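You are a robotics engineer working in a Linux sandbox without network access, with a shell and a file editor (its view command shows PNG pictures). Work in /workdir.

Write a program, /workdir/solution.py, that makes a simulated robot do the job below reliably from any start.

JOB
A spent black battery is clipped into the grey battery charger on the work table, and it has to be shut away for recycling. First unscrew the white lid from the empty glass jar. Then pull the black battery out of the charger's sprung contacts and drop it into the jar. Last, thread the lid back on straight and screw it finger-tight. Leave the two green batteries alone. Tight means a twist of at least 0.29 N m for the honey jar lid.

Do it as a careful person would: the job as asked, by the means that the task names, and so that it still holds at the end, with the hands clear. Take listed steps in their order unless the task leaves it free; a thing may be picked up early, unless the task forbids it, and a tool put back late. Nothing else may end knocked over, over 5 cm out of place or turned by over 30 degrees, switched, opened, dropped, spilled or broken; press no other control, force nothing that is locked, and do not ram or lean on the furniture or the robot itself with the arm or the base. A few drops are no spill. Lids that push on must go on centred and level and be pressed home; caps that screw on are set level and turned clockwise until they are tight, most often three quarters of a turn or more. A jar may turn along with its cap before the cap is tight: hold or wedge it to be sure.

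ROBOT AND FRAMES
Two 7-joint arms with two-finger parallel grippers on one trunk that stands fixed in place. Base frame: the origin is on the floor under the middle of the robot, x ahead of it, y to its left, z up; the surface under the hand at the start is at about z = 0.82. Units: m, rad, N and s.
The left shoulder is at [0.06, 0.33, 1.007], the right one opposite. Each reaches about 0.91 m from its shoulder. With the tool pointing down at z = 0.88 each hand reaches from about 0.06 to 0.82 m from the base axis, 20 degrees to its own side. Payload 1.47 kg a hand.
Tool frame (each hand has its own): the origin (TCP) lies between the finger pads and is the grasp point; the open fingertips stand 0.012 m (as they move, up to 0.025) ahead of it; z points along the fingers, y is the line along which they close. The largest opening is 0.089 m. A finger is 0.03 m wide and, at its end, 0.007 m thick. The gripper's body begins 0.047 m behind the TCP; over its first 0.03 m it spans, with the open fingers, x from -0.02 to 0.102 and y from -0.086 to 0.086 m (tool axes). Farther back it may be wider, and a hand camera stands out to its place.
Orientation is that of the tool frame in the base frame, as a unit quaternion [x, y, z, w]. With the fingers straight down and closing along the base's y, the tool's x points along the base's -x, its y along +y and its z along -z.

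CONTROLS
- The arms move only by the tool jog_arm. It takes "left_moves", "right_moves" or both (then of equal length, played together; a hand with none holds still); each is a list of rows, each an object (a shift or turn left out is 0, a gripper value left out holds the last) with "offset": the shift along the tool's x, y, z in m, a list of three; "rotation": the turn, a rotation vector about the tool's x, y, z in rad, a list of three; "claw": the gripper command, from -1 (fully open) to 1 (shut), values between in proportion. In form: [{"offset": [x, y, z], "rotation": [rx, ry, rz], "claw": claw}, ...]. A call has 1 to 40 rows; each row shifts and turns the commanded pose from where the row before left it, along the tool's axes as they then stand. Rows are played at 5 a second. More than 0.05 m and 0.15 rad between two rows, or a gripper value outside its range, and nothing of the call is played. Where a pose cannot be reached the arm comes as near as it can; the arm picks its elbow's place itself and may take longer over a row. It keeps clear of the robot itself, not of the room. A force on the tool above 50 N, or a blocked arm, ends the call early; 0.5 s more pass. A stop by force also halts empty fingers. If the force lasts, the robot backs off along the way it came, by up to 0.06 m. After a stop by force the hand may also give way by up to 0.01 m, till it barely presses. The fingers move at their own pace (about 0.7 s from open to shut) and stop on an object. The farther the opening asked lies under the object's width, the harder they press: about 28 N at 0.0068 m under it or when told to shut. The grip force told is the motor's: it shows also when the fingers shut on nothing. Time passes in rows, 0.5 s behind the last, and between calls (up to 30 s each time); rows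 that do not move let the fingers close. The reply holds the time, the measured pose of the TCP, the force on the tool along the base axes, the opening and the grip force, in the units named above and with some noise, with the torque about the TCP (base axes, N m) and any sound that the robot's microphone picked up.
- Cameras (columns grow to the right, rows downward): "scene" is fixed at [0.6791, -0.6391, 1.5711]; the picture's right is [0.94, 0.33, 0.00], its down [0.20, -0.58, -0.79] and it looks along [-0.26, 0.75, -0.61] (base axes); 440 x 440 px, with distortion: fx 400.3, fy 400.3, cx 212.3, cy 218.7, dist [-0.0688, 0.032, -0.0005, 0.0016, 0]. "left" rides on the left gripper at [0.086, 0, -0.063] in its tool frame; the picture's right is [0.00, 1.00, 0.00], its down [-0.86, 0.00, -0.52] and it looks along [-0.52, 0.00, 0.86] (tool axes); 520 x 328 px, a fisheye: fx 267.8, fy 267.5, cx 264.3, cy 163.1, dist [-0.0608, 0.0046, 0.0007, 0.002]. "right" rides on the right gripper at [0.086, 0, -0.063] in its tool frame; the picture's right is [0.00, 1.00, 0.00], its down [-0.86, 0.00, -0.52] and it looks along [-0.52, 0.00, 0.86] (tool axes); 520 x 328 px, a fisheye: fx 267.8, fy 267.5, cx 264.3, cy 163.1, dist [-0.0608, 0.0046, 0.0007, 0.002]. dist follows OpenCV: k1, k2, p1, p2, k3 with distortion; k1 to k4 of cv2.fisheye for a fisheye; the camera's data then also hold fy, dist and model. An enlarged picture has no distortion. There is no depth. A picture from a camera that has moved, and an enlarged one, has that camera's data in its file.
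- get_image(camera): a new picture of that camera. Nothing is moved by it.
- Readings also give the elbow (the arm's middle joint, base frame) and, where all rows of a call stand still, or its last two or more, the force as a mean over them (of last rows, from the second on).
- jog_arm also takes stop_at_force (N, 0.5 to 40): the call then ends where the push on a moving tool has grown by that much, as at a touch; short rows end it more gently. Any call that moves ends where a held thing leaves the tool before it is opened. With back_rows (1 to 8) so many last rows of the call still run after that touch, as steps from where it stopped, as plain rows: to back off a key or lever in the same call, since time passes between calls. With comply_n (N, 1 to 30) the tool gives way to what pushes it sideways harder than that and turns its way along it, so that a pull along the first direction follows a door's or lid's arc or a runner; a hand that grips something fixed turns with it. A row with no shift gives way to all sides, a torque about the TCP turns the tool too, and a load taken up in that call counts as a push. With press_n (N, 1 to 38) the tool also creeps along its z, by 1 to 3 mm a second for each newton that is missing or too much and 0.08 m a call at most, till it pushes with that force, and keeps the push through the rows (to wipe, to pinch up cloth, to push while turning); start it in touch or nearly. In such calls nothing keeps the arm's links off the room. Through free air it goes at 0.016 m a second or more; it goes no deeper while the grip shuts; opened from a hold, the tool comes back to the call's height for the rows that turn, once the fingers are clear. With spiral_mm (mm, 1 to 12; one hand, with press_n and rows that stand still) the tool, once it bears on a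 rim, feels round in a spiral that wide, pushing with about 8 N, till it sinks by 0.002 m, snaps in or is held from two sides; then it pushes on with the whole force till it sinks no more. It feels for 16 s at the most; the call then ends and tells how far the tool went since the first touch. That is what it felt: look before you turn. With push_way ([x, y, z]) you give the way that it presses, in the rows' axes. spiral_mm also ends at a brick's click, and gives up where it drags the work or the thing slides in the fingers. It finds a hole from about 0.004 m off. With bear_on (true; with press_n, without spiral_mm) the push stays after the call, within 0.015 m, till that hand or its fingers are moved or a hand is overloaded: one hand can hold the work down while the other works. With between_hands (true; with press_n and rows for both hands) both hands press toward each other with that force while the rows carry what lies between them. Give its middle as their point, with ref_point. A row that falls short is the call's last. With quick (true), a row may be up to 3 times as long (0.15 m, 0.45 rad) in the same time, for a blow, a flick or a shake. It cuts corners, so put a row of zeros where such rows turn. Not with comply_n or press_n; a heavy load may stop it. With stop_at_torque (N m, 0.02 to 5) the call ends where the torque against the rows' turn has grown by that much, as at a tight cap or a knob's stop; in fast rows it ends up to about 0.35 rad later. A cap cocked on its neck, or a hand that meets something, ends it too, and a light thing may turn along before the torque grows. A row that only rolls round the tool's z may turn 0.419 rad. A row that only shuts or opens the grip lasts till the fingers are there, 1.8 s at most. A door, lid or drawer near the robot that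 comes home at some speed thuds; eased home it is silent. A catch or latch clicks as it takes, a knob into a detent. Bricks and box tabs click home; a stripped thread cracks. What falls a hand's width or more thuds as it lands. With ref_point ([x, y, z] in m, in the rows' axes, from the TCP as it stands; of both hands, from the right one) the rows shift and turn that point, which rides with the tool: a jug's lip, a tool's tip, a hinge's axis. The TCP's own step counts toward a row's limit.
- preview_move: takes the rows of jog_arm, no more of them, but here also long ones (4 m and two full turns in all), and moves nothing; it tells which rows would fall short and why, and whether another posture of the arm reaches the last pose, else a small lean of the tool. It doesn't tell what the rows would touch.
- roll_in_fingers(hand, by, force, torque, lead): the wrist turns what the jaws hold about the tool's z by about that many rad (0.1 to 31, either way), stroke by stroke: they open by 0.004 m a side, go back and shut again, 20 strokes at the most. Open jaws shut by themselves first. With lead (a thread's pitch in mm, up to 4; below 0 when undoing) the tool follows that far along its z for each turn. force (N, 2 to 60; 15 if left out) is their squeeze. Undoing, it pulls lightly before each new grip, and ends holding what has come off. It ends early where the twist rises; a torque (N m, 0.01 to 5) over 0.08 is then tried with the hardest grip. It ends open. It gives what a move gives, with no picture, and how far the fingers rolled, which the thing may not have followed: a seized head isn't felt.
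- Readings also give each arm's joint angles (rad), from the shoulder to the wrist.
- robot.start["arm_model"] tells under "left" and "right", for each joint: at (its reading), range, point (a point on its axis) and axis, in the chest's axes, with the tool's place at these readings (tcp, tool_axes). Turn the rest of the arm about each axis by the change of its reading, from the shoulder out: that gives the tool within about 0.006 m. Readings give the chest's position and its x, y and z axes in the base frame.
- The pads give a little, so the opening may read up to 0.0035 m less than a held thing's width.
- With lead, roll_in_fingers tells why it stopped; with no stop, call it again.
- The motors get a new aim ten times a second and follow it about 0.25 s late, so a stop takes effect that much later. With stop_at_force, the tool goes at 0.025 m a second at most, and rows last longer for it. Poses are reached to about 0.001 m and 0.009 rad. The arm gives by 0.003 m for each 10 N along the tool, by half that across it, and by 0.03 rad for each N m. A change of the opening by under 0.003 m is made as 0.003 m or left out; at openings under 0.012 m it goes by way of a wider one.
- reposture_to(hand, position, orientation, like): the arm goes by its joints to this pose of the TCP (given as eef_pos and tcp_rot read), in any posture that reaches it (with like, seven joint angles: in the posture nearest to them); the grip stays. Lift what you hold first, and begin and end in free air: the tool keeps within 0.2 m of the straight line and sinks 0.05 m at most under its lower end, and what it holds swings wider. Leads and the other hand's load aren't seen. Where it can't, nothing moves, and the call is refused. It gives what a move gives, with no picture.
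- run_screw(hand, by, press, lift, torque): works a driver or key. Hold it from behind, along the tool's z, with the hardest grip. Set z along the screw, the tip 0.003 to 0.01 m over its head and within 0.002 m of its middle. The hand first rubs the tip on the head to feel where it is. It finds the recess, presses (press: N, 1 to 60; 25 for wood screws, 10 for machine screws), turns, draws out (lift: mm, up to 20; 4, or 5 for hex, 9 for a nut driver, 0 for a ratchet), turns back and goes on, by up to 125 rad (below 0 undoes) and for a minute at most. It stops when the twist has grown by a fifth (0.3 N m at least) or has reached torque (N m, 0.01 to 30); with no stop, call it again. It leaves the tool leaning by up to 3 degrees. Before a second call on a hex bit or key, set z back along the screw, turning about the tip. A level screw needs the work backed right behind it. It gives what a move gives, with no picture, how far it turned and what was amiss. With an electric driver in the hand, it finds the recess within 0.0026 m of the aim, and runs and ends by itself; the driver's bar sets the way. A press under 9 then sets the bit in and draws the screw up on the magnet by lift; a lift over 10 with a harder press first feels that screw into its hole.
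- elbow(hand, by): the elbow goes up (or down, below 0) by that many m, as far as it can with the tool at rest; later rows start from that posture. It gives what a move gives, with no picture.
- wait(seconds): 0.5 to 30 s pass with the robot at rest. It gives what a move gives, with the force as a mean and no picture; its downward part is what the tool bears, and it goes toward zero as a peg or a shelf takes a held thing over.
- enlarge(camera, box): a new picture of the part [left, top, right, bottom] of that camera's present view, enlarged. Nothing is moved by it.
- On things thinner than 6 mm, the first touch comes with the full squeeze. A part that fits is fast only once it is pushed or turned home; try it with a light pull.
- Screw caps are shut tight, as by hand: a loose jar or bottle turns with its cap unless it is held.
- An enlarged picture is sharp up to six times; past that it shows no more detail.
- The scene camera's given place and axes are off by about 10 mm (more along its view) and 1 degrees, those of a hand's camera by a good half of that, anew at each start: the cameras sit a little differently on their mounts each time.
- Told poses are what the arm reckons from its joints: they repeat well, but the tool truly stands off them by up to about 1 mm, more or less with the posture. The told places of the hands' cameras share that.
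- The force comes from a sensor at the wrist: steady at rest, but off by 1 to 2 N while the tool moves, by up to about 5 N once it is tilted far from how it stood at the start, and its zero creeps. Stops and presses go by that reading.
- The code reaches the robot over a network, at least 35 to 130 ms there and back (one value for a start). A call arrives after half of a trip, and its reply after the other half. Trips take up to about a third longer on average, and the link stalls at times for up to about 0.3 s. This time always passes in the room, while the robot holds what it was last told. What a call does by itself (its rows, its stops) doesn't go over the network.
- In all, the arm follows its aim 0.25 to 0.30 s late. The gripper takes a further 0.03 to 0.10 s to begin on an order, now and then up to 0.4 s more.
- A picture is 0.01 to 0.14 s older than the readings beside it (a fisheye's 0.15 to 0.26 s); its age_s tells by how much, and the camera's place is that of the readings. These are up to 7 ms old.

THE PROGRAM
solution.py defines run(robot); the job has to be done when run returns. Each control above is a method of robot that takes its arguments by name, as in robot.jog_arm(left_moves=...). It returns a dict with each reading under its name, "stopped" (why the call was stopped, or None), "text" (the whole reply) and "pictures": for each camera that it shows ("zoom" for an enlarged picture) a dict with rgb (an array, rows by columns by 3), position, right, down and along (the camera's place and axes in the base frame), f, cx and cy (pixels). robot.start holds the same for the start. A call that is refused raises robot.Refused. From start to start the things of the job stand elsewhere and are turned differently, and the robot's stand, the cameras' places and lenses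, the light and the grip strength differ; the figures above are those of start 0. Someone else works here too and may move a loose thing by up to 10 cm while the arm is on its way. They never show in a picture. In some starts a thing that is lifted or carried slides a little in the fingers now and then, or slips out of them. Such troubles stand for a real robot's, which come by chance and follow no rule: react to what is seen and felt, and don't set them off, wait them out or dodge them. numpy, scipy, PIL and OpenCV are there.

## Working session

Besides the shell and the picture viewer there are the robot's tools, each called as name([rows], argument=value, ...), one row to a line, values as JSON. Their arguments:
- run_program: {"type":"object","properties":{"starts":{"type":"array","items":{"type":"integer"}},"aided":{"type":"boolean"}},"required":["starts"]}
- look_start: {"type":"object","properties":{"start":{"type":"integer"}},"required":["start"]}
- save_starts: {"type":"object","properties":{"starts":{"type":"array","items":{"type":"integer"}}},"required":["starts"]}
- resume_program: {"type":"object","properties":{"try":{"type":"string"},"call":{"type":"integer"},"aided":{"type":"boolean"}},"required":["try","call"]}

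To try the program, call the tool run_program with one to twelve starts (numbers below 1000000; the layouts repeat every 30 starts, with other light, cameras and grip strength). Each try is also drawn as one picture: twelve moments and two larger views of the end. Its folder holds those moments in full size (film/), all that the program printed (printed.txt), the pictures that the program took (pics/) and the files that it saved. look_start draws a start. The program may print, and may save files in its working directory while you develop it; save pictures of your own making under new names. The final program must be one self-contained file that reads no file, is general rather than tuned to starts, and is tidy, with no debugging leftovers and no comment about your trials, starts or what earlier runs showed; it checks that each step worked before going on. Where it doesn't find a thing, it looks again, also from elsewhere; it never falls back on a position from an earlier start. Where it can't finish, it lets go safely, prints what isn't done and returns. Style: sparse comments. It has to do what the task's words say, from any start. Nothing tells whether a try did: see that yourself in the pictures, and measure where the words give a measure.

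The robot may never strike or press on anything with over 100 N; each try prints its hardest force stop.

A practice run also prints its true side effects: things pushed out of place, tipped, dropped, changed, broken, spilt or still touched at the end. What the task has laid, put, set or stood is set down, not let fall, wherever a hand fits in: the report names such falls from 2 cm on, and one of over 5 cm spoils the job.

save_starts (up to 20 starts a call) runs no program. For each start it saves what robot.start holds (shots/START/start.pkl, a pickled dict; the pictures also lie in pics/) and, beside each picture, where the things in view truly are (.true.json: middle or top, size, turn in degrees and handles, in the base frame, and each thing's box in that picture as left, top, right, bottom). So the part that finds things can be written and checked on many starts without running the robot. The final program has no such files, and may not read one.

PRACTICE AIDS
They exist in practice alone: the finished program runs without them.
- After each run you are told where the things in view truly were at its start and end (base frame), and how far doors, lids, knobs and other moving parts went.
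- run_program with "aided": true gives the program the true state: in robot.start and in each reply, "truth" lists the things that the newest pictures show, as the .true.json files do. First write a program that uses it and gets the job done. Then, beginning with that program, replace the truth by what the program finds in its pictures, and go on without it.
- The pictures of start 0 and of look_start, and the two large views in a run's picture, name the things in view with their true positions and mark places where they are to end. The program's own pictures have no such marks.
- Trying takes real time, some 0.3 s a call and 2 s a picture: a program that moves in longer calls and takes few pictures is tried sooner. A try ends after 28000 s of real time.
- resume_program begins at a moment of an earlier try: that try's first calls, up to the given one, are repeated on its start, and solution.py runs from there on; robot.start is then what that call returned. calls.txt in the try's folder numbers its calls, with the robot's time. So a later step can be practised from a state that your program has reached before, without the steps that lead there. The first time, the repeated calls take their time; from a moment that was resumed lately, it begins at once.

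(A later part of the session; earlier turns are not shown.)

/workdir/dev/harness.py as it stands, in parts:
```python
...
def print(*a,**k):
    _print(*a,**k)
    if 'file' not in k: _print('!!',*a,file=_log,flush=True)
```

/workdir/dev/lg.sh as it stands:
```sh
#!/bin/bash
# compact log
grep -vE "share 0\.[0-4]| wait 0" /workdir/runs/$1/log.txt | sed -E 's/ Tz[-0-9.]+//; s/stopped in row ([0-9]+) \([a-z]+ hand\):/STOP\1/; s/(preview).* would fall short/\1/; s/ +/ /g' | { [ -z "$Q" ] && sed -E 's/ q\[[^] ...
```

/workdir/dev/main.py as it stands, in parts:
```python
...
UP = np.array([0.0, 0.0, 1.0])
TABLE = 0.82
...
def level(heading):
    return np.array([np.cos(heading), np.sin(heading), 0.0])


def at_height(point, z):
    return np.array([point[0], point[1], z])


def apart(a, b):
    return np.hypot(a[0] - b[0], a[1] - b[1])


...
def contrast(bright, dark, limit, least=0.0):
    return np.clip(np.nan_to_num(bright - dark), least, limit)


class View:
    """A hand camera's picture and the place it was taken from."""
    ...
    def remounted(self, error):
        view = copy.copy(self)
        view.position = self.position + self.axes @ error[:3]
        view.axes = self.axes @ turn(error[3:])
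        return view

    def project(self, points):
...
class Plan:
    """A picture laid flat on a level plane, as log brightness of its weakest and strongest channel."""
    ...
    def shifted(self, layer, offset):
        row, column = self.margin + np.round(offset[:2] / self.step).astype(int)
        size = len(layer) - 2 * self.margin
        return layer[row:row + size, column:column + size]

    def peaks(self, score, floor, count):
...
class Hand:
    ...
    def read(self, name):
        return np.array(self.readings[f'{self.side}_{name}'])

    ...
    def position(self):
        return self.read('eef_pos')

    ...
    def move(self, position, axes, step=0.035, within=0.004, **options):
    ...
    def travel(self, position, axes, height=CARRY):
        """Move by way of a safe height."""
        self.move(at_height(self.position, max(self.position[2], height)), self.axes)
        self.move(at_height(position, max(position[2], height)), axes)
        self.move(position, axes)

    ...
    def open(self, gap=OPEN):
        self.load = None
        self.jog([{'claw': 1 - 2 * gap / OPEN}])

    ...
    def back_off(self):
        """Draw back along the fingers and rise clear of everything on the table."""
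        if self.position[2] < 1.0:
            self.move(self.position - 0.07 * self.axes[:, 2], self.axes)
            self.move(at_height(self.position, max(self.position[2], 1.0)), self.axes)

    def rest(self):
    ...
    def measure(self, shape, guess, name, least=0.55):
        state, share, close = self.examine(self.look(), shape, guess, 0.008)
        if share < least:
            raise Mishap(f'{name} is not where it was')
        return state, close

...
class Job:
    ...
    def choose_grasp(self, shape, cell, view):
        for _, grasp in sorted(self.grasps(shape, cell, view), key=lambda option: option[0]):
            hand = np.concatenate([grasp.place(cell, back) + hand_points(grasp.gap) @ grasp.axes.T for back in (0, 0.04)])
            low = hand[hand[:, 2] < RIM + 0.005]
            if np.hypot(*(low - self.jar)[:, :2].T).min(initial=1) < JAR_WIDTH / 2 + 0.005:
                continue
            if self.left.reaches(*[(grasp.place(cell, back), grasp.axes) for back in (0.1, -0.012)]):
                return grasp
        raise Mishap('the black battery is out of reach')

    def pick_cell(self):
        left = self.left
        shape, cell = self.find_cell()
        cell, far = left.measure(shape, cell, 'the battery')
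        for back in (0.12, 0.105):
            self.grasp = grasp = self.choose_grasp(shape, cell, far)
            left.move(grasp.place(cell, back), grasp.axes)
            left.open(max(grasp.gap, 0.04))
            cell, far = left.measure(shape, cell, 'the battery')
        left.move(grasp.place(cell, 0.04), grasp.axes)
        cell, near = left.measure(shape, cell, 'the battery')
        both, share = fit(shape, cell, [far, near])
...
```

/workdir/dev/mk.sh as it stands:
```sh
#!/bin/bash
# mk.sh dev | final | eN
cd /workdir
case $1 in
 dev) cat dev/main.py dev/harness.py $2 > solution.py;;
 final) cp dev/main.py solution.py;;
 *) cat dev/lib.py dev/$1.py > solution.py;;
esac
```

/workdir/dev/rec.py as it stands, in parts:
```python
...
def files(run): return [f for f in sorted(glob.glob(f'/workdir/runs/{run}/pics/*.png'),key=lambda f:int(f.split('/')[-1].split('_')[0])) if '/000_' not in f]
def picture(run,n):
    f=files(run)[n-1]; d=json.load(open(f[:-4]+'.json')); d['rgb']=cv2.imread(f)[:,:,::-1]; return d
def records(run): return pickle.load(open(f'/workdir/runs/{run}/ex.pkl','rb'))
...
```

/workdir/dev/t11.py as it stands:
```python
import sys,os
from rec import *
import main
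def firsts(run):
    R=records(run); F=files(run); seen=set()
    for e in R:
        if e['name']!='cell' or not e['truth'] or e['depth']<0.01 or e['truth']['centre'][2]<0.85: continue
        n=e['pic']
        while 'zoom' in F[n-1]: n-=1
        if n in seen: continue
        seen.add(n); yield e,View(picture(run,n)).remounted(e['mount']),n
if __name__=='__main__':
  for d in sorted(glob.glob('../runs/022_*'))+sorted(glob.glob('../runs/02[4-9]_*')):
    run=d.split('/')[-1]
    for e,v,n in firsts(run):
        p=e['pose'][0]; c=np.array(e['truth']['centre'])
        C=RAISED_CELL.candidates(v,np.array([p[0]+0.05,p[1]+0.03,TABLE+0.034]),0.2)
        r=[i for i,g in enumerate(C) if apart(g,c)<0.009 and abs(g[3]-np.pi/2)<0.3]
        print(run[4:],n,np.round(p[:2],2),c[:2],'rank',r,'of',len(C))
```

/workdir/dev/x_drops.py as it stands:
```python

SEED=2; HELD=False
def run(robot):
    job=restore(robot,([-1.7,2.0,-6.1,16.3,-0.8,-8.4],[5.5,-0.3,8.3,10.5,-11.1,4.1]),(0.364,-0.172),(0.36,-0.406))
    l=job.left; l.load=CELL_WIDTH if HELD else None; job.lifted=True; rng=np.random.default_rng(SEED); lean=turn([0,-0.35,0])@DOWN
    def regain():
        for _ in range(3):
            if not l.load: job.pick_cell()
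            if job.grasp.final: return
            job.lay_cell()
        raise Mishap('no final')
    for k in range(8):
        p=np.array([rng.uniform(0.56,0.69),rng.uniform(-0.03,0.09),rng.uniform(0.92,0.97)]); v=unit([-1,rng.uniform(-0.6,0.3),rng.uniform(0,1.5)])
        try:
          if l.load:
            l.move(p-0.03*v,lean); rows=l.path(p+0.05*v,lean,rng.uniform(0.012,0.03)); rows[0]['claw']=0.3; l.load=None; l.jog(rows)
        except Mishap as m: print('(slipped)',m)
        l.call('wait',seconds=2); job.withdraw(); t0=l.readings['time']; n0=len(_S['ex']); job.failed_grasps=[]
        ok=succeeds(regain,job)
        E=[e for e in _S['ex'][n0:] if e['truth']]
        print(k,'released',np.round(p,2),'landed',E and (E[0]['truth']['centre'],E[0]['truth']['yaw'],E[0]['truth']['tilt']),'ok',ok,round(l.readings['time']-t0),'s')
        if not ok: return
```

```bash
cd /workdir; W=150 bash dev/lg.sh 025_start121 | grep -v withdraw | grep -B7 -A1 "Trouble" ; W=120 bash dev/lg.sh 025_start121 | grep -E "GRASP|released" | uniq | cut -c1-100 | awk 'NR<=200' | grep -v "cost 0.0[0-9]" | head -40
```

```text
 SEE fallen l pic14 [0.6961 0.0294 0.8268 1.5701] share 0.62 err[1.1 -0.6 -0.2] tilt164
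 GRASP w0.05 s-0.011 z[0.00 -0.00 -1.00] x[1.00 -0.00 0.00] final False cost 0.12 best 0.12
 290.2 pick_cell l jog_ 1 p[0.6845 0.0292 0.9540] g0.0580 F[-0.7 0.0 0.0] 
 291.8 pick_cell l jog_ 1 p[0.6853 0.0286 0.9532] g0.0580 F[0.0 0.8 0.2] 
 SEE fallen l pic16 [0.6959 0.0297 0.8268 1.5698] share 0.62 err[0.9 -0.3 -0.2] tilt164
 294.4 pick_cell l jog_ 2 p[0.6853 0.0302 0.8907] g0.0580 F[0.0 0.1 0.2] 
 SEE fallen l pic18 [0.6951 0.0296 0.8269 1.5720] share 0.52 err[0.1 -0.4 -0.1] tilt164
!! Trouble: the battery is not where it was
!! Trouble: the left hand cannot get to its place
 307.7 find_cell l jog_14 p[0.6797 0.1189 1.0603] g0.0728 F[-0.3 -1.0 1.6] 
--
1024.1 pick_cell l jog_ 1 p[0.6702 0.0692 0.8900] g0.0220 F[-0.3 0.5 -0.1] 
1025.9 pick_cell l jog_ 6 p[0.6703 0.0688 0.8638] g0.0220 F[0.3 0.5 0.2] 
1029.6 pick_cell l jog_14 p[0.6710 0.0691 0.8450] g0.0220 F[-0.6 0.2 0.6] STOP14 the force on the tool changed by as much as was asked; the commanded 
1030.5 pick_cell l jog_ 1 p[0.6710 0.0692 0.8450] g0.0220 F[-0.6 0.1 0.3] 
1031.5 pick_cell l jog_ 1 p[0.6712 0.0695 0.8457] g0.0144 F[-0.2 0.3 0.0] 
1034.1 pick_cell l jog_ 4 p[0.6711 0.0690 0.8615] g0.0144 F[-0.3 0.2 0.0] cell@[-1 0 34] tilt138 
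1035.0 pick_cell l jog_ 3 p[0.6705 0.0692 0.8710] g0.0000 F[-0.1 0.2 0.3] cell@[-1 -1 44] tilt135 STOP1 the held thing left the tool; the commanded po
!! Trouble: the left hand lost what it held
1049.1 find_cell l jog_17 p[0.6191 -0.1203 1.0595] g0.0888 F[0.1 -0.5 1.4] 
 GRASP w0.05 s-0.011 z[0.00 -0.00 -1.00] x[1.00 -0.01 0.00] final False cost 0.12 best 0.12
 GRASP w0.05 s-0.011 z[0.00 -0.00 -1.00] x[1.00 -0.00 0.00] final False cost 0.12 best 0.12
 GRASP w0.05 s-0.011 z[0.20 -0.00 -0.98] x[0.98 -0.00 0.20] final False cost 0.16 best 0.12
!! 0 released [0.59 0.01 0.96] landed ([0.695, 0.03, 0.827], 90.0, 164) ok True 118 s
 GRASP w0.05 s-0.011 z[0.20 0.00 -0.98] x[0.98 0.01 0.20] final False cost 0.16 best 0.12
!! 1 released [ 0.65 -0.01 0.92] landed ([0.697, 0.0, 0.827], 90.0, 58) ok True 84 s
!! 2 released [0.58 0.02 0.95] landed ([0.619, 0.026, 0.827], 87.0, 69) ok True 64 s
 GRASP w0.05 s-0.011 z[0.20 -0.00 -0.98] x[0.98 -0.02 0.20] final False cost 0.24 best 0.20
 GRASP w0.05 s-0.011 z[0.20 -0.00 -0.98] x[0.98 -0.02 0.20] final False cost 0.16 best 0.12
!! 3 released [0.65 0.02 0.93] landed ([0.697, 0.024, 0.827], 89.0, 162) ok True 86 s
 GRASP w0.05 s-0.011 z[0.20 0.00 -0.98] x[0.98 0.00 0.20] final False cost 0.16 best 0.12
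!! 4 released [0.66 0.01 0.97] landed ([0.698, 0.013, 0.827], 90.0, 99) ok True 134 s
!! 5 released [ 0.57 -0.01 0.96] landed ([0.605, -0.005, 0.827], 90.0, 95) ok True 49 s
!! 6 released [0.61 0.03 0.95] landed ([0.636, 0.031, 0.827], 90.0, 115) ok True 49 s
!! 7 released [0.64 0.07 0.94] landed ([0.671, 0.07, 0.827], 90.0, 134) ok True 206 s
```

```bash
cd /workdir; python - <<'EOF'
s=open('dev/main.py').read()
def rep(a,b,n=1):
    global s
    assert s.count(a)==n,(a,s.count(a))
    s=s.replace(a,b)
rep('''            self.move(at_height(self.position, max(self.position[2], 1.0)), self.axes)
''','''            x, y, z = self.position
            self.move(np.array([min(x, 0.62), y, max(z, 1.0)]), self.axes)
''')
rep("left.measure(shape, cell, 'the battery')","left.measure(shape, cell, 'the battery', 0.45)",3)
rep("for back in (0.1, -0.012)]","for back in (0.12, -0.012)]")
open('dev/main.py','w').write(s)
s=open('dev/x_drops.py').read()
s=s.replace("SEED=2; HELD=False","SEED=3; HELD=True")
s=s.replace("for k in range(8):","for k,xy in enumerate([(0.60,-0.02),(0.57,-0.11),(0.40,-0.09),(0.44,-0.16),(0.52,0.13),(0.53,0.25),(0.47,0.0),(0.50,0.01)]):")
s=s.replace("p=np.array([rng.uniform(0.56,0.69),rng.uniform(-0.03,0.09),rng.uniform(0.92,0.97)])","p=np.array([*xy,0.97])").replace("rng.uniform(0,1.5)","0.1")
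s=s.replace("l.move(p-0.03*v,lean)","l.travel(p-0.03*v,lean)")
open('dev/x_drops.py','w').write(s)
EOF
bash dev/mk.sh dev dev/x_drops.py
```

```text
(no output)
```

resume_program(try="022_start121", call=181, aided=true)

```text
start 121: the program ran to its end; ended at 1575 s after 1840 calls; force stops 0; side effects: cell was pushed out of place; cell was pushed out of place; cell is still touched; picture: runs/026_start121/film.png
truly, at the start (base frame, m): honey jar middle [0.32, -0.257, 0.874], turned -173.0 degrees; alkaline battery middle [0.715, 0.03, 0.853], turned 90.0 degrees; honey jar lid middle [0.32, -0.257, 0.924], turned -173.0 degrees; rechargeable battery middle [0.479, 0.0, 0.827], turned -91.0 degrees; coloured pencil middle [0.583, -0.3, 0.824], turned 178.0 degrees; coloured pencil middle [0.583, -0.26, 0.824], turned 179.0 degrees; mobile phone middle [0.58, -0.4, 0.824], turned -100.0 degrees; coloured pencil middle [0.583, -0.22, 0.824], turned 179.0 degrees; rechargeable battery middle [0.524, 0.0, 0.827], turned -98.0 degrees; coin middle [0.522, -0.52, 0.821], turned -173.0 degrees; expired library card middle [0.5, 0.11, 0.82], turned -100.0 degrees
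truly, at the end (base frame, m): honey jar middle [0.364, -0.172, 0.874], turned -162.0 degrees; alkaline battery middle [0.427, -0.023, 0.945], turned 94.0 degrees; rechargeable battery middle [0.367, 0.002, 0.827], turned -91.0 degrees; rechargeable battery middle [0.567, -0.018, 0.827], turned -122.0 degrees; test bay sprung contact middle [0.584, -0.063, 0.851], slid to -0.0 (shut 0.0, open 0.005); expired library card middle [0.512, 0.102, 0.82], turned -95.0 degrees; battery tester test button middle [0.62, -0.093, 0.847], slid to -0.0 (shut 0.0, open 0.003); battery tester middle [0.615, -0.092, 0.838], turned -99.0 degrees; expired pool card middle [0.61, 0.11, 0.82], turned -82.0 degrees; coloured pencil middle [0.583, -0.22, 0.824], turned 179.0 degrees; honey jar lid middle [0.36, -0.406, 0.827], turned 120.0 degrees; coloured pencil middle [0.583, -0.26, 0.824], turned 179.0 degrees; front charging bay sprung contact middle [0.735, 0.054, 0.853], slid to -0.0 (shut 0.0, open 0.005); permit form middle [0.55, 0.26, 0.82], its own corners [[0.44, 0.327, 0.82], [0.45, 0.179, 0.82], [0.66, 0.194, 0.82], [0.649, 0.341, 0.82]], 100% lying open; coloured pencil middle [0.583, -0.3, 0.824], turned 178.0 degrees; mobile phone middle [0.58, -0.4, 0.824], turned -100.0 degrees
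truly, parts that move: front charging bay sprung contact slides from 0 (shut) to 5 (open) mm: -0 at the start, -0 to -0 on the way, -0 at the end; back charging bay sprung contact slides from 0 (shut) to 5 (open) mm: -0 at the start, -0 to -0 on the way, -0 at the end; test bay sprung contact slides from 0 (shut) to 5 (open) mm: -0 at the start, -0 to -0 on the way, -0 at the end; battery tester test button slides from 0 (shut) to 3 (open) mm: -0 at the start, -0 to -0 on the way, -0 at the end; shredder bin slides from 0 (shut) to 100 (open) mm: 0 at the start, 0 to 0 on the way, 0 at the end; sharpener shavings drawer slides from 0 (shut) to 45 (open) mm: -0 at the start, -0 to -0 on the way, -0 at the end; copier lid turns from 0 (shut) to 88 (open) degrees: -0 at the start, -0 to -0 on the way, -0 at the end; card shredder power switch slides from 0 (shut) to 12 (open) mm: 0 at the start, 0 to 0 on the way, 0 at the end
0 released [ 0.6  -0.02  0.97] landed ([0.631, -0.009, 0.827], 90.0, 113) ok True 36 s
Trouble: the left fingers closed to 0.0 m
Trouble: the left fingers closed to 0.0 m
Trouble: the battery is not where it was
Trouble: the battery is not where it was
1 released [ 0.57 -0.11  0.97] landed ([0.606, -0.113, 0.851], 90.0, 99) ok True 336 s
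2 released [ 0.4  -0.09  0.97] landed ([0.434, -0.077, 0.827], 89.0, 170) ok True 116 s
3 released [ 0.44 -0.16  0.97] landed ([0.477, -0.152, 0.827], 91.0, 172) ok True 62 s
Trouble: the left hand lost what it held
4 released [0.52 0.13 0.97] landed ([0.557, 0.131, 0.827], 90.0, 160) ok True 96 s
(slipped) the left hand lost what it held
5 released [0.53 0.25 0.97] landed ([0.42, 0.033, 0.827], -48.0, 180) ok True 66 s
Trouble: something is in the way of the fingers
6 released [0.47 0.   0.97] landed ([0.538, -0.014, 0.827], -106.0, 108) ok True 175 s
Trouble: the left fingers closed to 0.0 m
Trouble: the left hand was stopped: stopped in row 4 (left hand): the held thing left the tool; the commanded pose is now the measured one
Trouble: the left hand lost what it held
Trouble: the black battery was not found
7 released [0.5  0.01 0.97] landed ([0.546, 0.009, 0.827], -95.0, 168) ok True 363 s
```

```bash
cd /workdir; W=135 bash dev/lg.sh 026_start121 | grep -v withdraw | awk '/0 released/{f=1} /1 released/{f=0} f' | grep -E "SEE|GRASP|!!|STOP|g0.0000|lay_cell" | uniq | head -70
```

```text
!! 0 released [ 0.6 -0.02 0.97] landed ([0.631, -0.009, 0.827], 90.0, 113) ok True 36 s
 SEE fallen l pic60 [0.6063 -0.1147 0.8498 1.5644] share 0.95 err[0.3 -1.7 -1.2] tilt99
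 SEE cell l pic68 [0.6068 -0.1155 0.8501 1.5769] share 0.90 err[0.8 -2.5 -0.9] tilt99
 SEE cell l pic70 [0.6068 -0.1155 0.8501 1.5746] share 0.76 err[0.8 -2.5 -0.9] tilt99
 GRASP w0.0145 s0 z[0.34 0.00 -0.94] x[0.00 -1.00 0.00] final True cost 0.00 best 0.00
 SEE cell l pic72 [0.6066 -0.1140 0.8494 1.5714] share 0.86 err[0.6 -1.0 -1.6] tilt99
 GRASP w0.0145 s0 z[0.34 0.00 -0.94] x[0.00 -1.00 0.00] final True cost 0.00 best 0.00
 SEE cell l pic74 [0.6066 -0.1140 0.8499 1.5705] share 0.81 err[0.6 -1.0 -1.1] tilt99
 SEE cell l pic76 [0.6068 -0.1128 0.8499 1.5731] share 0.86 err[0.8 0.2 -1.1] tilt99
 326.6 pick_cell l jog_11 p[0.5973 -0.1148 0.8777] g0.0220 F[-0.6 -0.6 1.4] STOP10 the force on the tool changed by as much as was aske
 328.5 pick_cell l jog_ 1 p[0.5960 -0.1149 0.8802] g0.0000 F[-0.8 -0.2 4.5] 
!! Trouble: the left fingers closed to 0.0 m
 SEE cell l pic174 [0.6072 -0.1153 0.8498 1.5754] share 0.76 err[0.2 -2.3 -1.2] tilt117
 SEE cell l pic176 [0.6072 -0.1153 0.8494 1.5756] share 0.69 err[0.2 -2.3 -1.6] tilt117
 GRASP w0.0145 s0 z[0.34 0.00 -0.94] x[0.00 -1.00 0.00] final True cost 0.40 best 0.40
 SEE cell l pic178 [0.6079 -0.1149 0.8494 1.5811] share 0.88 err[0.9 -1.9 -1.6] tilt117
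 GRASP w0.0145 s0 z[0.34 0.00 -0.94] x[0.01 -1.00 0.00] final True cost 0.40 best 0.40
 SEE cell l pic180 [0.6076 -0.1146 0.8497 1.5818] share 0.86 err[0.6 -1.6 -1.3] tilt117
 SEE cell l pic182 [0.6077 -0.1134 0.8496 1.5823] share 0.93 err[0.7 -0.4 -1.4] tilt117
 424.5 pick_cell l jog_11 p[0.5984 -0.1155 0.8778] g0.0224 F[-0.2 -0.9 2.1] STOP9 the force on the tool changed by as much as was asked
 426.4 pick_cell l jog_ 1 p[0.5974 -0.1157 0.8803] g0.0000 F[-0.8 0.0 4.1] 
!! Trouble: the left fingers closed to 0.0 m
 SEE cell l pic184 [0.6089 -0.1166 0.8499 1.5712] share 0.76 err[0.9 -2.6 -1.1] tilt135
 SEE cell l pic186 [0.6087 -0.1166 0.8499 1.5744] share 0.88 err[0.7 -2.6 -1.1] tilt135
 GRASP w0.05 s0 z[0.20 0.00 -0.98] x[0.98 0.00 0.20] final False cost 0.64 best 0.60
 SEE cell l pic188 [0.6095 -0.1139 0.8512 1.5711] share 0.76 err[1.5 0.1 0.2] tilt135
 GRASP w0.05 s0 z[0.20 0.00 -0.98] x[0.98 0.00 0.20] final False cost 0.64 best 0.60
 SEE cell l pic190 [0.6092 -0.1136 0.8511 1.5719] share 0.79 err[1.2 0.4 0.1] tilt135
 SEE cell l pic192 [0.6087 -0.1139 0.8513 1.5707] share 0.98 err[0.7 0.1 0.3] tilt135
 466.3 pick_cell l jog_11 p[0.6053 -0.1143 0.8730] g0.0576 F[0.1 0.1 1.5] STOP11 the force on the tool changed by as much as was asked;
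 475.9 lay_cell l jog_ 4 p[0.5503 -0.0720 1.0802] g0.0488 F[-0.3 -0.4 0.2] cell@[-1 -1 25] tilt128 
 478.7 lay_cell l jog_ 4 p[0.5057 -0.0724 0.9653] g0.0488 F[-0.4 -0.4 0.7] cell@[-1 -0 26] tilt127 
 479.9 lay_cell l jog_ 3 p[0.5064 -0.0710 0.8648] g0.0488 F[-0.2 -0.4 0.4] cell@[-1 -1 25] tilt128 
 482.7 lay_cell l jog_16 p[0.5062 -0.0727 0.8524] g0.0488 F[-0.5 -0.8 1.3] cell@[-1 -1 26] tilt128 STOP11 the force on the tool changed
 483.8 lay_cell l jog_ 1 p[0.5062 -0.0726 0.8524] g0.0580 F[-0.3 -0.7 1.0] 
 485.0 lay_cell l jog_ 3 p[0.4920 -0.0717 0.9208] g0.0580 F[-0.3 -0.4 0.6] 
 486.4 lay_cell l jog_ 3 p[0.4923 -0.0729 1.0002] g0.0580 F[-0.4 -0.4 0.9] 
 SEE cell l pic231 [0.4944 -0.1037 0.8622 1.6014] share 0.62 err[-20.6 -31.7 35.2] tilt165
 SEE cell l pic235 [0.4940 -0.1045 0.8631 1.6008] share 0.55 err[-21.0 -32.5 36.1] tilt165
 GRASP w0.0145 s0 z[0.00 -0.00 -1.00] x[0.03 -1.00 0.00] final True cost 0.06 best 0.00
!! Trouble: the battery is not where it was
 SEE cell l pic239 [0.5225 -0.0734 0.8523 1.5786] share 0.62 err[7.5 -1.4 25.3] tilt165
 SEE cell l pic247 [0.5219 -0.0734 0.8521 1.6134] share 0.60 err[6.9 -1.4 25.1] tilt165
 GRASP w0.0145 s0 z[0.34 0.01 -0.94] x[0.04 -1.00 0.00] final True cost 0.00 best 0.00
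!! Trouble: the battery is not where it was
 SEE cell l pic288 [0.7825 0.0117 0.8599 4.6972] share 0.55 err[267.5 83.7 32.9] tilt165
 SEE fallen l pic293 [0.5142 -0.0729 0.8235 1.5698] share 0.81 err[-0.8 -0.9 -3.5] tilt165
 SEE fallen l pic295 [0.5143 -0.0731 0.8241 1.5701] share 0.81 err[-0.7 -1.1 -2.9] tilt165
 GRASP w0.0145 s0 z[0.00 -0.00 -1.00] x[-0.00 -1.00 0.00] final True cost 0.01 best 0.01
 SEE fallen l pic297 [0.5145 -0.0730 0.8245 1.5741] share 1.00 err[-0.5 -1.0 -2.5] tilt165
 GRASP w0.0145 s0 z[0.00 0.00 -1.00] x[0.00 -1.00 0.00] final True cost 0.01 best 0.01
 SEE fallen l pic299 [0.5146 -0.0729 0.8250 1.5735] share 1.00 err[-0.4 -0.9 -2.0] tilt165
 SEE fallen l pic301 [0.5144 -0.0720 0.8256 1.5744] share 0.93 err[-0.6 -0.0 -1.4] tilt165
 601.6 pick_cell l jog_14 p[0.5151 -0.0731 0.8451] g0.0220 F[-0.2 -0.2 -0.1] STOP14 the force on the tool changed by as much as was ask
```

```bash
cd /workdir; W=135 bash dev/lg.sh 026_start121 | grep -v withdraw | awk '/3 released/{f=1} f' | grep -E "SEE|GRASP|!!|STOP|g0.0000|cell@" | grep -v "lay_cell.*cell@.*tilt[0-9]* *$" | sed -E 's/the force on the tool.*//; s/ F\[[^]]*\]//' | awk '/SEE/{last=$0; next} {if(last!=""){print last; last=""} print}' | uniq | head -90
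```

```text
!! 3 released [ 0.44 -0.16 0.97] landed ([0.477, -0.152, 0.827], 91.0, 172) ok True 62 s
 819.8 - l jog_ 9 p[0.5472 0.1274 0.9669] g0.0144 cell@[-2 -0 22] tilt151 
 SEE fallen l pic453 [0.5577 0.1287 0.8236 1.5650] share 1.00 err[0.7 -2.3 -3.4] tilt160
 GRASP w0.0145 s0 z[0.00 -0.00 -1.00] x[-0.01 -1.00 0.00] final True cost 0.14 best 0.14
 SEE fallen l pic455 [0.5565 0.1301 0.8247 1.5657] share 1.00 err[-0.5 -0.9 -2.3] tilt160
 GRASP w0.0145 s-0.025 z[0.00 -0.00 -1.00] x[-0.01 -1.00 0.00] final False cost 0.15 best 0.15
 SEE fallen l pic459 [0.5566 0.1306 0.8257 1.5650] share 1.00 err[-0.4 -0.4 -1.3] tilt160
 864.6 pick_cell l jog_14 p[0.5568 0.1544 0.8451] g0.0220 STOP14 
 869.0 pick_cell l jog_ 4 p[0.5566 0.1546 0.8619] g0.0144 cell@[23 0 19] tilt160 
 870.2 pick_cell l jog_ 3 p[0.5561 0.1554 0.9645] g0.0144 cell@[23 -0 19] tilt160 
 878.4 lay_cell l jog_17 p[0.4070 0.1545 0.8585] g0.0000 cell@[37 1 32] tilt154 STOP5 the held thing left the tool; the
!! Trouble: the left hand lost what it held
 SEE fallen l pic487 [0.4049 0.1141 0.8240 1.5736] share 1.00 err[0.9 -2.9 -3.0] tilt138
 GRASP w0.0145 s0 z[0.00 0.00 -1.00] x[0.00 -1.00 0.00] final True cost 0.00 best 0.00
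 SEE fallen l pic489 [0.4037 0.1154 0.8246 1.5671] share 0.98 err[-0.3 -1.6 -2.4] tilt138
 GRASP w0.0145 s0 z[0.00 -0.00 -1.00] x[-0.00 -1.00 0.00] final True cost 0.05 best 0.05
 SEE fallen l pic493 [0.4038 0.1167 0.8253 1.5682] share 0.98 err[-0.2 -0.3 -1.7] tilt138
 927.0 pick_cell l jog_ 4 p[0.4039 0.1152 0.8609] g0.0144 cell@[-2 -0 18] tilt138 
 928.3 pick_cell l jog_ 3 p[0.4038 0.1142 0.9643] g0.0144 cell@[-2 -0 21] tilt133 
!! 4 released [0.52 0.13 0.97] landed ([0.557, 0.131, 0.827], 90.0, 160) ok True 96 s
 929.4 - l jog_ 7 p[0.4716 0.1773 0.9656] g0.0000 cell@[97 17 135] tilt19 heard: thud STOP4 the held thing left the to
!! (slipped) the left hand lost what it held
 SEE fallen l pic553 [0.4190 0.0318 0.8266 5.4320] share 1.00 err[-1.0 -1.2 -0.4] tilt180
 GRASP w0.0145 s0 z[0.00 0.00 -1.00] x[0.66 -0.75 0.00] final True cost 0.00 best 0.00
 SEE fallen l pic555 [0.4197 0.0332 0.8261 5.4353] share 1.00 err[-0.3 0.2 -0.9] tilt180
 GRASP w0.0145 s0 z[0.00 0.00 -1.00] x[0.66 -0.75 0.00] final True cost 0.00 best 0.00
 SEE fallen l pic559 [0.4193 0.0341 0.8260 5.4349] share 1.00 err[-0.7 1.1 -1.0] tilt180
 999.4 pick_cell l jog_14 p[0.4196 0.0328 0.8450] g0.0224 STOP14 
1003.9 pick_cell l jog_ 4 p[0.4196 0.0328 0.8619] g0.0144 cell@[-0 0 19] tilt179 
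1005.1 pick_cell l jog_ 3 p[0.4190 0.0326 0.9652] g0.0144 cell@[-0 -0 19] tilt179 
!! 5 released [0.53 0.25 0.97] landed ([0.42, 0.033, 0.827], -48.0, 180) ok True 66 s
1007.2 - l jog_ 7 p[0.4997 0.0039 0.9670] g0.0144 cell@[-1 0 19] tilt159 
 SEE fallen l pic591 [0.5389 -0.0153 0.8239 4.4329] share 1.00 err[0.9 -1.3 -3.1] tilt108
 GRASP w0.0145 s0 z[0.00 -0.00 -1.00] x[-0.28 -0.96 0.00] final True cost 0.07 best 0.07
 SEE fallen l pic593 [0.5377 -0.0145 0.8252 4.4325] share 0.95 err[-0.3 -0.5 -1.8] tilt108
 GRASP w0.0145 s0 z[0.00 -0.00 -1.00] x[-0.28 -0.96 0.00] final True cost 0.07 best 0.07
 SEE fallen l pic597 [0.5380 -0.0135 0.8254 4.4320] share 0.93 err[-0.0 0.5 -1.6] tilt108
1065.9 pick_cell l jog_14 p[0.5378 -0.0145 0.8563] g0.0220 STOP8 
!! Trouble: something is in the way of the fingers
 SEE fallen l pic625 [0.5392 -0.0170 0.8263 4.4397] share 0.95 err[1.2 -3.0 -0.7] tilt108
 GRASP w0.05 s-0.011 z[0.00 -0.00 -1.00] x[0.96 -0.27 0.00] final False cost 0.13 best 0.13
 SEE fallen l pic627 [0.5391 -0.0137 0.8270 4.4317] share 1.00 err[1.1 0.3 0.0] tilt108
 GRASP w0.05 s-0.011 z[0.00 -0.00 -1.00] x[0.96 -0.28 0.00] final False cost 0.12 best 0.12
 SEE fallen l pic631 [0.5383 -0.0138 0.8274 4.4325] share 0.86 err[0.3 0.2 0.4] tilt108
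1117.7 pick_cell l jog_ 4 p[0.5283 -0.0107 0.8584] g0.0501 cell@[10 -0 15] tilt108 
1119.1 pick_cell l jog_ 4 p[0.5280 -0.0107 0.9652] g0.0501 cell@[9 -0 16] tilt108 
1127.8 lay_cell l jog_17 p[0.5128 0.0046 0.8445] g0.0501 cell@[10 0 17] tilt108 STOP11 
 SEE fallen l pic692 [0.5198 0.0006 0.8269 4.4416] share 1.00 err[-0.2 -2.4 -0.1] tilt92
 GRASP w0.0145 s0 z[0.00 -0.00 -1.00] x[-0.27 -0.96 0.00] final True cost 0.00 best 0.00
 SEE fallen l pic694 [0.5200 0.0025 0.8251 4.4401] share 1.00 err[-0.0 -0.5 -1.9] tilt92
 GRASP w0.0145 s0 z[0.00 -0.00 -1.00] x[-0.27 -0.96 0.00] final True cost 0.00 best 0.00
 SEE fallen l pic698 [0.5202 0.0034 0.8258 4.4400] share 1.00 err[0.2 0.4 -1.2] tilt92
1191.0 pick_cell l jog_14 p[0.5202 0.0013 0.8452] g0.0220 STOP14 
1195.5 pick_cell l jog_ 4 p[0.5202 0.0011 0.8616] g0.0144 cell@[-2 -0 19] tilt92 
1196.7 pick_cell l jog_ 3 p[0.5197 0.0015 0.9658] g0.0144 cell@[-2 0 19] tilt94 
!! 6 released [0.47 0. 0.97] landed ([0.538, -0.014, 0.827], -106.0, 108) ok True 175 s
1198.1 - l jog_ 4 p[0.5298 0.0118 0.9663] g0.0144 cell@[-1 0 18] tilt74 
 SEE fallen l pic726 [0.5464 0.0087 0.8233 4.6160] share 1.00 err[0.4 -0.3 -3.7] tilt168
 GRASP w0.0145 s0 z[0.00 -0.00 -1.00] x[-0.10 -1.00 0.00] final True cost 0.00 best 0.00
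 SEE fallen l pic728 [0.5453 0.0092 0.8250 4.6136] share 0.86 err[-0.7 0.2 -2.0] tilt168
 GRASP w0.0145 s0 z[0.00 -0.00 -1.00] x[-0.10 -1.00 0.00] final True cost 0.01 best 0.01
 SEE fallen l pic732 [0.5455 0.0101 0.8261 4.6128] share 0.88 err[-0.5 1.1 -0.9] tilt168
1249.8 pick_cell l jog_14 p[0.5459 0.0081 0.8548] g0.0227 STOP10 
1251.8 pick_cell l jog_ 1 p[0.5466 0.0077 0.8580] g0.0000 
!! Trouble: the left fingers closed to 0.0 m
 SEE fallen l pic760 [0.5538 0.0060 0.8265 4.6270] share 0.98 err[0.8 -3.0 -0.5] tilt135
 GRASP w0.05 s-0.011 z[0.00 -0.00 -1.00] x[1.00 -0.09 0.00] final False cost 0.14 best 0.14
 SEE fallen l pic762 [0.5537 0.0093 0.8273 4.6117] share 0.98 err[0.7 0.3 0.3] tilt135
 GRASP w0.05 s-0.011 z[0.00 -0.00 -1.00] x[0.99 -0.10 0.00] final False cost 0.12 best 0.12
 SEE fallen l pic766 [0.5528 0.0093 0.8267 4.6114] share 0.79 err[-0.2 0.3 -0.3] tilt135
1301.9 pick_cell l jog_14 p[0.5434 0.0095 0.8530] g0.0576 STOP10 
1306.9 pick_cell l jog_ 4 p[0.5430 0.0099 0.8700] g0.0488 cell@[9 1 27] tilt135 
1308.1 pick_cell l jog_ 3 p[0.5431 0.0102 0.9649] g0.0488 cell@[9 0 28] tilt135 
1309.7 lay_cell l jog_ 4 p[0.5436 0.0096 1.0805] g0.0256 cell@[1 52 249] tilt87 heard: thud STOP4 the held thing left t
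!! Trouble: the left hand was stopped: STOP4 the held thing left the tool; the commanded pose is now the measured one
!! Trouble: the left hand lost what it held
 SEE fallen l pic859 [0.3945 -0.0565 0.8239 1.6354] share 0.86 err[-0.5 -1.5 -3.1] tilt141
 GRASP w0.05 s0 z[0.00 -0.00 -1.00] x[1.00 0.06 0.00] final False cost 0.10 best 0.00
 SEE fallen l pic861 [0.3960 -0.0549 0.8267 1.6319] share 0.93 err[1.0 0.1 -0.3] tilt141
 GRASP w0.05 s0 z[0.00 -0.00 -1.00] x[1.00 0.06 0.00] final False cost 0.11 best 0.01
 SEE fallen l pic865 [0.3952 -0.0550 0.8270 1.6340] share 0.86 err[0.2 -0.0 -0.0] tilt141
1410.3 pick_cell l jog_ 4 p[0.3961 -0.0546 0.8582] g0.0501 cell@[-1 0 16] tilt141 
1411.7 pick_cell l jog_ 4 p[0.3966 -0.0543 0.9648] g0.0501 cell@[-1 -0 17] tilt141 
1421.3 lay_cell l jog_17 p[0.4267 -0.0242 0.8447] g0.0501 cell@[-2 -0 17] tilt141 STOP12 
 SEE fallen l pic972 [0.6537 -0.0874 0.8266 1.4108] share 0.50 err[225.7 -63.4 -0.4] tilt122
!! Trouble: the black battery was not found
 SEE fallen l pic1040 [0.4285 -0.0234 0.8204 1.6357] share 1.00 err[0.5 0.6 -6.6] tilt122
 GRASP w0.0145 s0 z[0.00 0.00 -1.00] x[0.06 -1.00 0.00] final True cost 0.00 best 0.00
 SEE fallen l pic1042 [0.4273 -0.0254 0.8254 1.6323] share 0.93 err[-0.7 -1.4 -1.6] tilt122
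 GRASP w0.0145 s0 z[0.00 0.00 -1.00] x[0.06 -1.00 0.00] final True cost 0.00 best 0.00
```

```bash
cd /workdir/dev; awk '/1421.3 lay/{f=1} f' ../runs/026_start121/log.txt | grep -E "find_cell.*jog|SEE" | awk '/SEE/{ if ($0 ~ /err\[-?[0-9]?[0-9]\.[0-9] -?[0-9]?[0-9]\.[0-9] /) print; next} {print $1,$2,$5,$6,$7}' | cut -c1-120 | head -30; python rec.py 026_start121:593,728,859,1040
```

```text
1428.5 find_cell p[0.4600 0.2597 1.0595]
1439.3 find_cell 7 p[0.3007 0.1205
1450.1 find_cell p[0.3596 -0.2403 1.0600]
     SEE cell l pic900 [0.5210 -0.0096 0.8428 5.8187] share 0.21 err[93.0 14.4 15.8] tilt122
     SEE cell l pic901 [0.4915 -0.0627 0.8777 5.9285] share 0.43 err[63.5 -38.7 50.7] tilt122
     SEE cell l pic905 [0.4913 -0.0631 0.8786 5.9236] share 0.38 err[63.3 -39.1 51.6] tilt122
     SEE fallen l pic908 [0.5049 -0.0311 0.8360 5.2959] share 0.21 err[76.9 -7.1 9.0] tilt122
     SEE fallen l pic909 [0.3914 -0.1104 0.8034 5.0073] share 0.00 err[-36.6 -86.4 -23.6] tilt122
     SEE fallen l pic910 [0.3374 -0.1008 0.8073 3.4521] share 0.43 err[-90.6 -76.8 -19.7] tilt122
1460.9 find_cell p[0.6388 0.0286 1.0596]
1469.9 find_cell 3 p[0.6799 0.1196
1479.8 find_cell 7 p[0.4597 0.0800
1490.9 find_cell 8 p[0.6186 -0.1198
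1500.9 find_cell 6 p[0.4397 -0.0795
1519.4 find_cell 5 p[0.4595 0.2603
1529.7 find_cell 7 p[0.2995 0.1205
1540.1 find_cell p[0.3606 -0.2405 1.0616]
     SEE cell l pic1026 [0.5275 -0.0800 0.8647 5.6907] share 0.31 err[99.5 -56.0 37.7] tilt122
     SEE cell l pic1030 [0.4284 -0.0245 0.8214 1.6354] share 0.90 err[0.4 -0.5 -5.6] tilt122
     SEE fallen l pic1034 [0.3451 -0.1047 0.8134 1.9735] share 0.00 err[-82.9 -80.7 -13.6] tilt122
     SEE fallen l pic1036 [0.3904 -0.1198 0.8304 5.7292] share 0.00 err[-37.6 -95.8 3.4] tilt122
     SEE fallen l pic1038 [0.4285 -0.0234 0.8203 1.6351] share 1.00 err[0.5 0.6 -6.7] tilt122
     SEE fallen l pic1040 [0.4285 -0.0234 0.8204 1.6357] share 1.00 err[0.5 0.6 -6.6] tilt122
     SEE fallen l pic1042 [0.4273 -0.0254 0.8254 1.6323] share 0.93 err[-0.7 -1.4 -1.6] tilt122
     SEE fallen l pic1044 [0.4276 -0.0253 0.8251 1.6327] share 0.88 err[-0.4 -1.3 -1.9] tilt122
     SEE fallen l pic1046 [0.4276 -0.0241 0.8253 1.6332] share 0.86 err[-0.4 -0.1 -1.7] tilt122
```

View /workdir/dev/v.png

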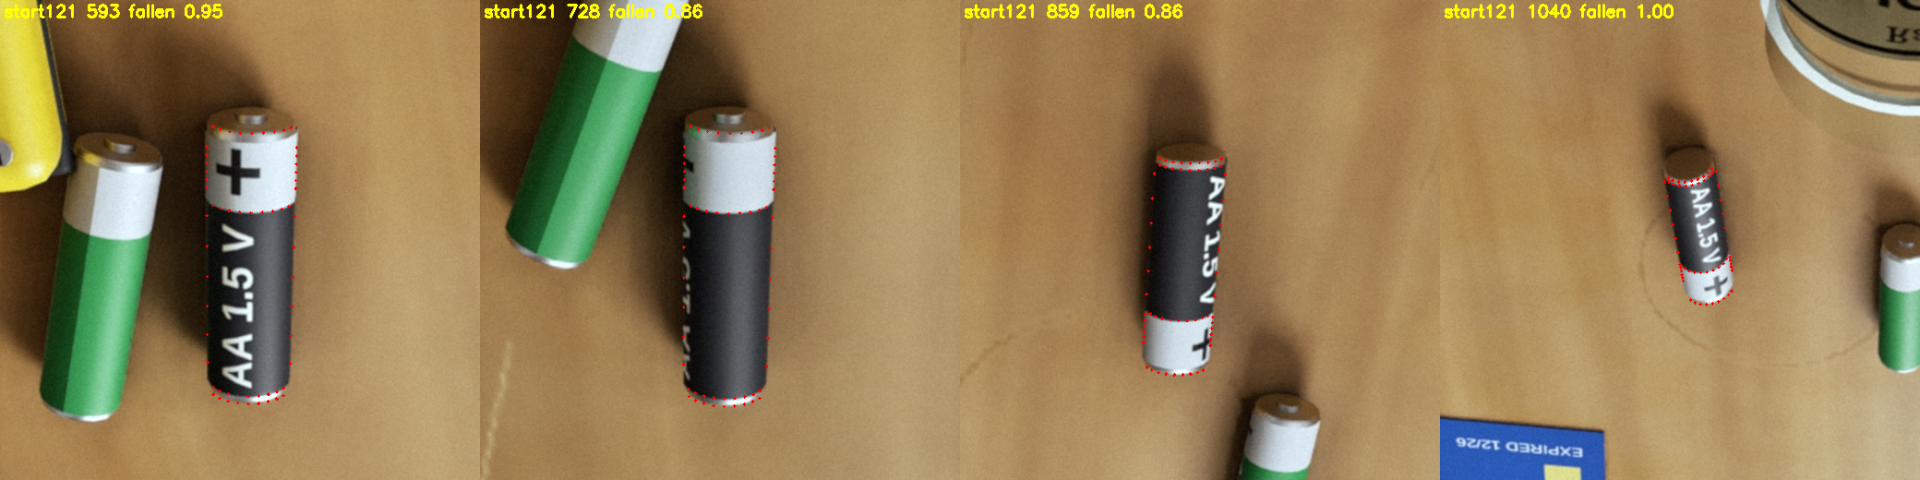

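```bash
cd /workdir/dev; cat > t14.py <<'EOF'
from t11 import *
def scores(view,middle,half):
        plan = Plan(view, middle + 0.004 * UP, half, 0.001)
        headings = np.linspace(0, 2 * np.pi, 48, endpoint=False); out=[]
        k3=np.ones((3,3))
        pale, dark = cv2.dilate(plan.white, k3), cv2.erode(plan.light, k3)
        for mode in range(4):
          S = []
          for heading in headings:
            def at(layer, along, across=0.0):
                return plan.shifted(layer, level(heading) * along + level(heading + np.pi / 2) * across)
            band = np.min([at(pale, 0.0165, b) for b in (-0.005, 0.005)], 0)
            B=np.array([[at(dark, a, b) for a in (-0.018, -0.006, 0.007)] for b in ((-0.005, 0.005) if mode<2 else (-0.005,0,0.005))])
            if mode==0: body=B.max((0,1)); un=np.ptp(B,axis=1).mean(0)
            if mode==1: body=B.max(1).min(0); un=np.ptp(B,axis=1).min(0)
            if mode==2: body=np.median(B.max(1),0); un=np.median(np.ptp(B,axis=1),0)
            if mode==3: body=np.median(B.max(1),0); un=np.ptp(B,axis=1).min(0)
            score = contrast(band, body, 1.0, -1.0) + contrast(at(plan.light, -0.024), body, 0.6)
            for side in (-0.0115, 0.0115):
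                score += 0.5 * contrast(band, at(plan.white, 0.0165, side), 0.6)
                score += 0.25 * sum(contrast(at(plan.light, a, side), body, 0.5) for a in (-0.015, 0.003))
            score-=0.75*np.nan_to_num(un)
            score+=0.5*contrast(band,at(plan.white,0.029),0.6)
            S.append(score)
          best = np.argmax(S, 0); M=np.max(S,0)
          out.append([(np.r_[plan.points[top] - 0.004 * UP, headings[best[top]]],M[top]) for top in plan.peaks(M, 0.8,12)])
        return out
def job(a):
    run,e,n,h=a; v=View(picture(run,n)).remounted(e['mount']); p=e['pose'][0]; c=np.array(e['truth']['centre']); s=f"{run[:3]} {n:4d} {np.round(p[:2],2)} {c[:2]} t{e['truth']['tilt']} px{np.round(v.project(c)).astype(int)}"
    for C in scores(v,np.array([p[0]+0.05,p[1]+0.03,TABLE+h]),0.2):
        r=[f"{i}:{m:.1f}" for i,(g,m) in enumerate(C) if apart(g,c)<0.011 and np.cos(g[3]-np.radians(e['truth']['yaw']))>0.955]
        s+=f" | {r[0] if r else '-'}"
    return s
def fallen(run):
    R=records(run); F=files(run); seen=set(); keys=set()
    for e in R:
        if e['name']!='fallen' or not e['truth'] or e['depth']<0.01 or e['truth']['centre'][2]>0.83: continue
        n=e['pic']
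        while 'zoom' in F[n-1]: n-=1
        p=e['pose'][0]; c=np.array(e['truth']['centre']); key=(tuple(np.round(p[:2],2)),tuple(np.round(c,2)))
        if n in seen or key in keys: continue
        seen.add(n); keys.add(key); v=View(picture(run,n)).remounted(e['mount']); u=v.project(c)
        if abs(c[:2]-p[:2]-[0.05,0.03]).max()<0.19 and 25<u[1]<300 and 40<u[0]<480: yield e,n
if __name__=='__main__':
  from multiprocessing import Pool
  J=[]
  for d in sorted(glob.glob('../runs/022_*')):
    run=d.split('/')[-1]
    J+=[(run,e,n,0.034) for e,v,n in firsts(run) if e['pose'][0][0]>0.63]
  for run in ('025_start121','026_start121'): J+=[(run,e,n,0.008) for e,n in fallen(run)]
  for s in Pool(2).map(job,J): print(s)
EOF
time python t14.py
```

```text
022   28 [0.64 0.03] [0.815 0.08 ] t0 px[216 126] | 0:2.7 | 0:2.8 | 0:2.7 | 0:2.7
022   28 [0.64 0.03] [0.765 0.08 ] t0 px[250 130] | 0:2.6 | 1:2.8 | 1:2.6 | 1:2.6
022   34 [0.64 0.03] [0.715 0.03 ] t0 px[287 101] | 0:2.5 | 0:2.9 | 0:2.5 | 0:2.5
022   31 [0.64 0.03] [0.715 0.08 ] t0 px[282 139] | 0:2.6 | 4:2.7 | 0:2.7 | 0:2.7
022   32 [0.64 0.03] [0.815 0.03 ] t0 px[211  94] | 0:2.7 | 1:2.8 | 0:2.7 | 0:2.7
022   28 [0.64 0.03] [0.815 0.13 ] t0 px[216 162] | 0:2.4 | 0:2.7 | 0:2.5 | 0:2.5
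022   44 [0.64 0.03] [0.765 0.08 ] t0 px[248 134] | 0:2.5 | 2:2.8 | 1:2.5 | 1:2.5
022   28 [0.64 0.03] [0.765 0.13 ] t0 px[250 169] | 0:2.5 | 1:2.7 | 0:2.6 | 0:2.6
022   28 [0.64 0.03] [0.765 0.13 ] t0 px[249 169] | 3:2.1 | 1:2.7 | 0:2.4 | 2:2.4
022   87 [0.68 0.12] [0.765 0.13 ] t0 px[291 107] | 0:2.6 | 0:2.9 | 0:2.6 | 0:2.7
022   37 [0.64 0.03] [0.765 0.08 ] t0 px[247 131] | 0:2.7 | 1:2.9 | 0:2.7 | 0:2.7
022   28 [0.64 0.03] [0.765 0.13 ] t0 px[244 162] | 0:2.6 | 3:2.8 | 0:2.6 | 1:2.7
025    9 [0.64 0.03] [0.695 0.03 ] t164 px[309  98] | 0:2.5 | 0:3.0 | 0:2.7 | 0:2.7
025   27 [0.68 0.12] [0.695 0.03 ] t164 px[358  28] | 0:2.6 | 0:3.0 | 0:2.8 | 0:2.9
025   46 [0.46 0.08] [0.634 0.03 ] t163 px[166  58] | 0:2.9 | 0:3.0 | 0:2.9 | 0:3.0
025   64 [ 0.62 -0.12] [0.697 0.   ] t58 px[286 176] | 1:2.0 | 1:2.6 | 3:2.1 | 4:2.2
025   84 [ 0.44 -0.08] [0.634 0.   ] t52 px[159 147] | 0:2.7 | 0:2.9 | 0:2.7 | 0:2.7
025  150 [0.64 0.03] [0.619 0.026] t69 px[374 106] | 0:2.5 | 0:3.0 | 0:2.9 | 0:3.0
025  193 [0.46 0.08] [0.632 0.025] t178 px[166  53] | 0:2.9 | 0:3.0 | 0:3.0 | 0:3.0
025  211 [ 0.62 -0.12] [0.698 0.013] t99 px[281 184] | 4:1.6 | 1:2.7 | - | -
025  236 [ 0.44 -0.08] [0.633 0.014] t99 px[160 156] | - | 3:2.6 | 1:2.4 | 1:2.4
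025  300 [0.64 0.03] [0.633 0.014] t99 px[362  93] | 0:2.4 | 0:3.0 | 1:2.4 | 2:2.4
025  334 [0.46 0.08] [ 0.605 -0.005] t95 px[186  29] | 1:1.9 | 0:3.0 | 0:2.9 | 0:3.0
025  353 [ 0.62 -0.12] [0.636 0.031] t115 px[321 205] | - | 0:2.9 | - | -
025  369 [ 0.44 -0.08] [0.636 0.031] t115 px[161 166] | 1:2.0 | 1:2.5 | 5:2.0 | 4:2.0
025  435 [0.64 0.03] [0.671 0.07 ] t134 px[326 131] | - | 0:3.0 | 0:2.9 | 0:3.0
025  451 [0.68 0.12] [0.671 0.07 ] t134 px[376  67] | - | 0:3.0 | 0:2.8 | 0:2.8
025  467 [0.46 0.08] [0.671 0.07 ] t134 px[146  88] | 0:2.3 | 0:2.9 | 0:2.3 | 0:2.3
025  485 [ 0.62 -0.12] [0.672 0.07 ] t135 px[294 219] | - | 0:2.8 | 3:2.2 | 4:2.2
025  501 [ 0.44 -0.08] [0.672 0.07 ] t135 px[148 184] | 6:1.6 | 3:2.4 | 11:1.6 | -
026    9 [0.64 0.03] [ 0.631 -0.009] t113 px[365  74] | 0:2.7 | 0:3.0 | 0:2.9 | 0:3.0
026  290 [ 0.62 -0.12] [ 0.515 -0.072] t165 px[424 160] | 2:1.9 | 0:2.9 | 0:2.5 | 0:2.6
026  310 [ 0.44 -0.08] [ 0.434 -0.077] t170 px[302 100] | 0:2.7 | 0:3.0 | 0:2.9 | 0:2.9
026  361 [ 0.36 -0.24] [ 0.494 -0.072] t171 px[182 205] | - | - | - | -
026  445 [ 0.44 -0.08] [0.557 0.131] t160 px[216 221] | 6:1.6 | 0:2.8 | 3:2.1 | 3:2.2
026  484 [0.3  0.12] [0.404 0.117] t138 px[181  96] | 0:3.0 | 0:3.0 | 0:3.0 | 0:3.0
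026  550 [0.46 0.08] [0.42  0.033] t180 px[340  63] | 0:2.9 | 0:3.0 | 0:2.9 | 0:3.0
026  568 [ 0.62 -0.12] [ 0.538 -0.014] t108 px[394 195] | - | 6:2.5 | - | -
026  584 [ 0.44 -0.08] [ 0.538 -0.014] t108 px[220 143] | - | - | 5:1.9 | -
026  657 [0.64 0.03] [0.52  0.003] t92 px[454 108] | - | 4:2.7 | 6:2.1 | 7:2.2
026  689 [0.46 0.08] [0.52  0.003] t92 px[253  31] | 0:2.5 | - | 0:2.5 | 0:2.7
026  707 [ 0.62 -0.12] [0.546 0.009] t168 px[385 207] | - | - | - | -
026  723 [ 0.44 -0.08] [0.546 0.009] t168 px[214 156] | 0:2.6 | 0:2.9 | 0:2.7 | 0:2.8
026  776 [ 0.36 -0.24] [ 0.395 -0.055] t141 px[246 216] | 10:1.1 | 0:2.8 | 6:2.0 | 5:2.1
026  856 [ 0.44 -0.08] [ 0.395 -0.055] t141 px[332 120] | 0:2.3 | 0:3.0 | 0:2.9 | 0:3.0
026  907 [ 0.36 -0.24] [ 0.428 -0.024] t122 px[226 230] | 10:1.3 | 0:2.5 | - | -
026  987 [ 0.44 -0.08] [ 0.428 -0.024] t122 px[303 141] | - | 0:2.9 | 0:2.4 | 1:2.5
real	0m38.217s
user	1m12.992s
sys	0m1.628s
```

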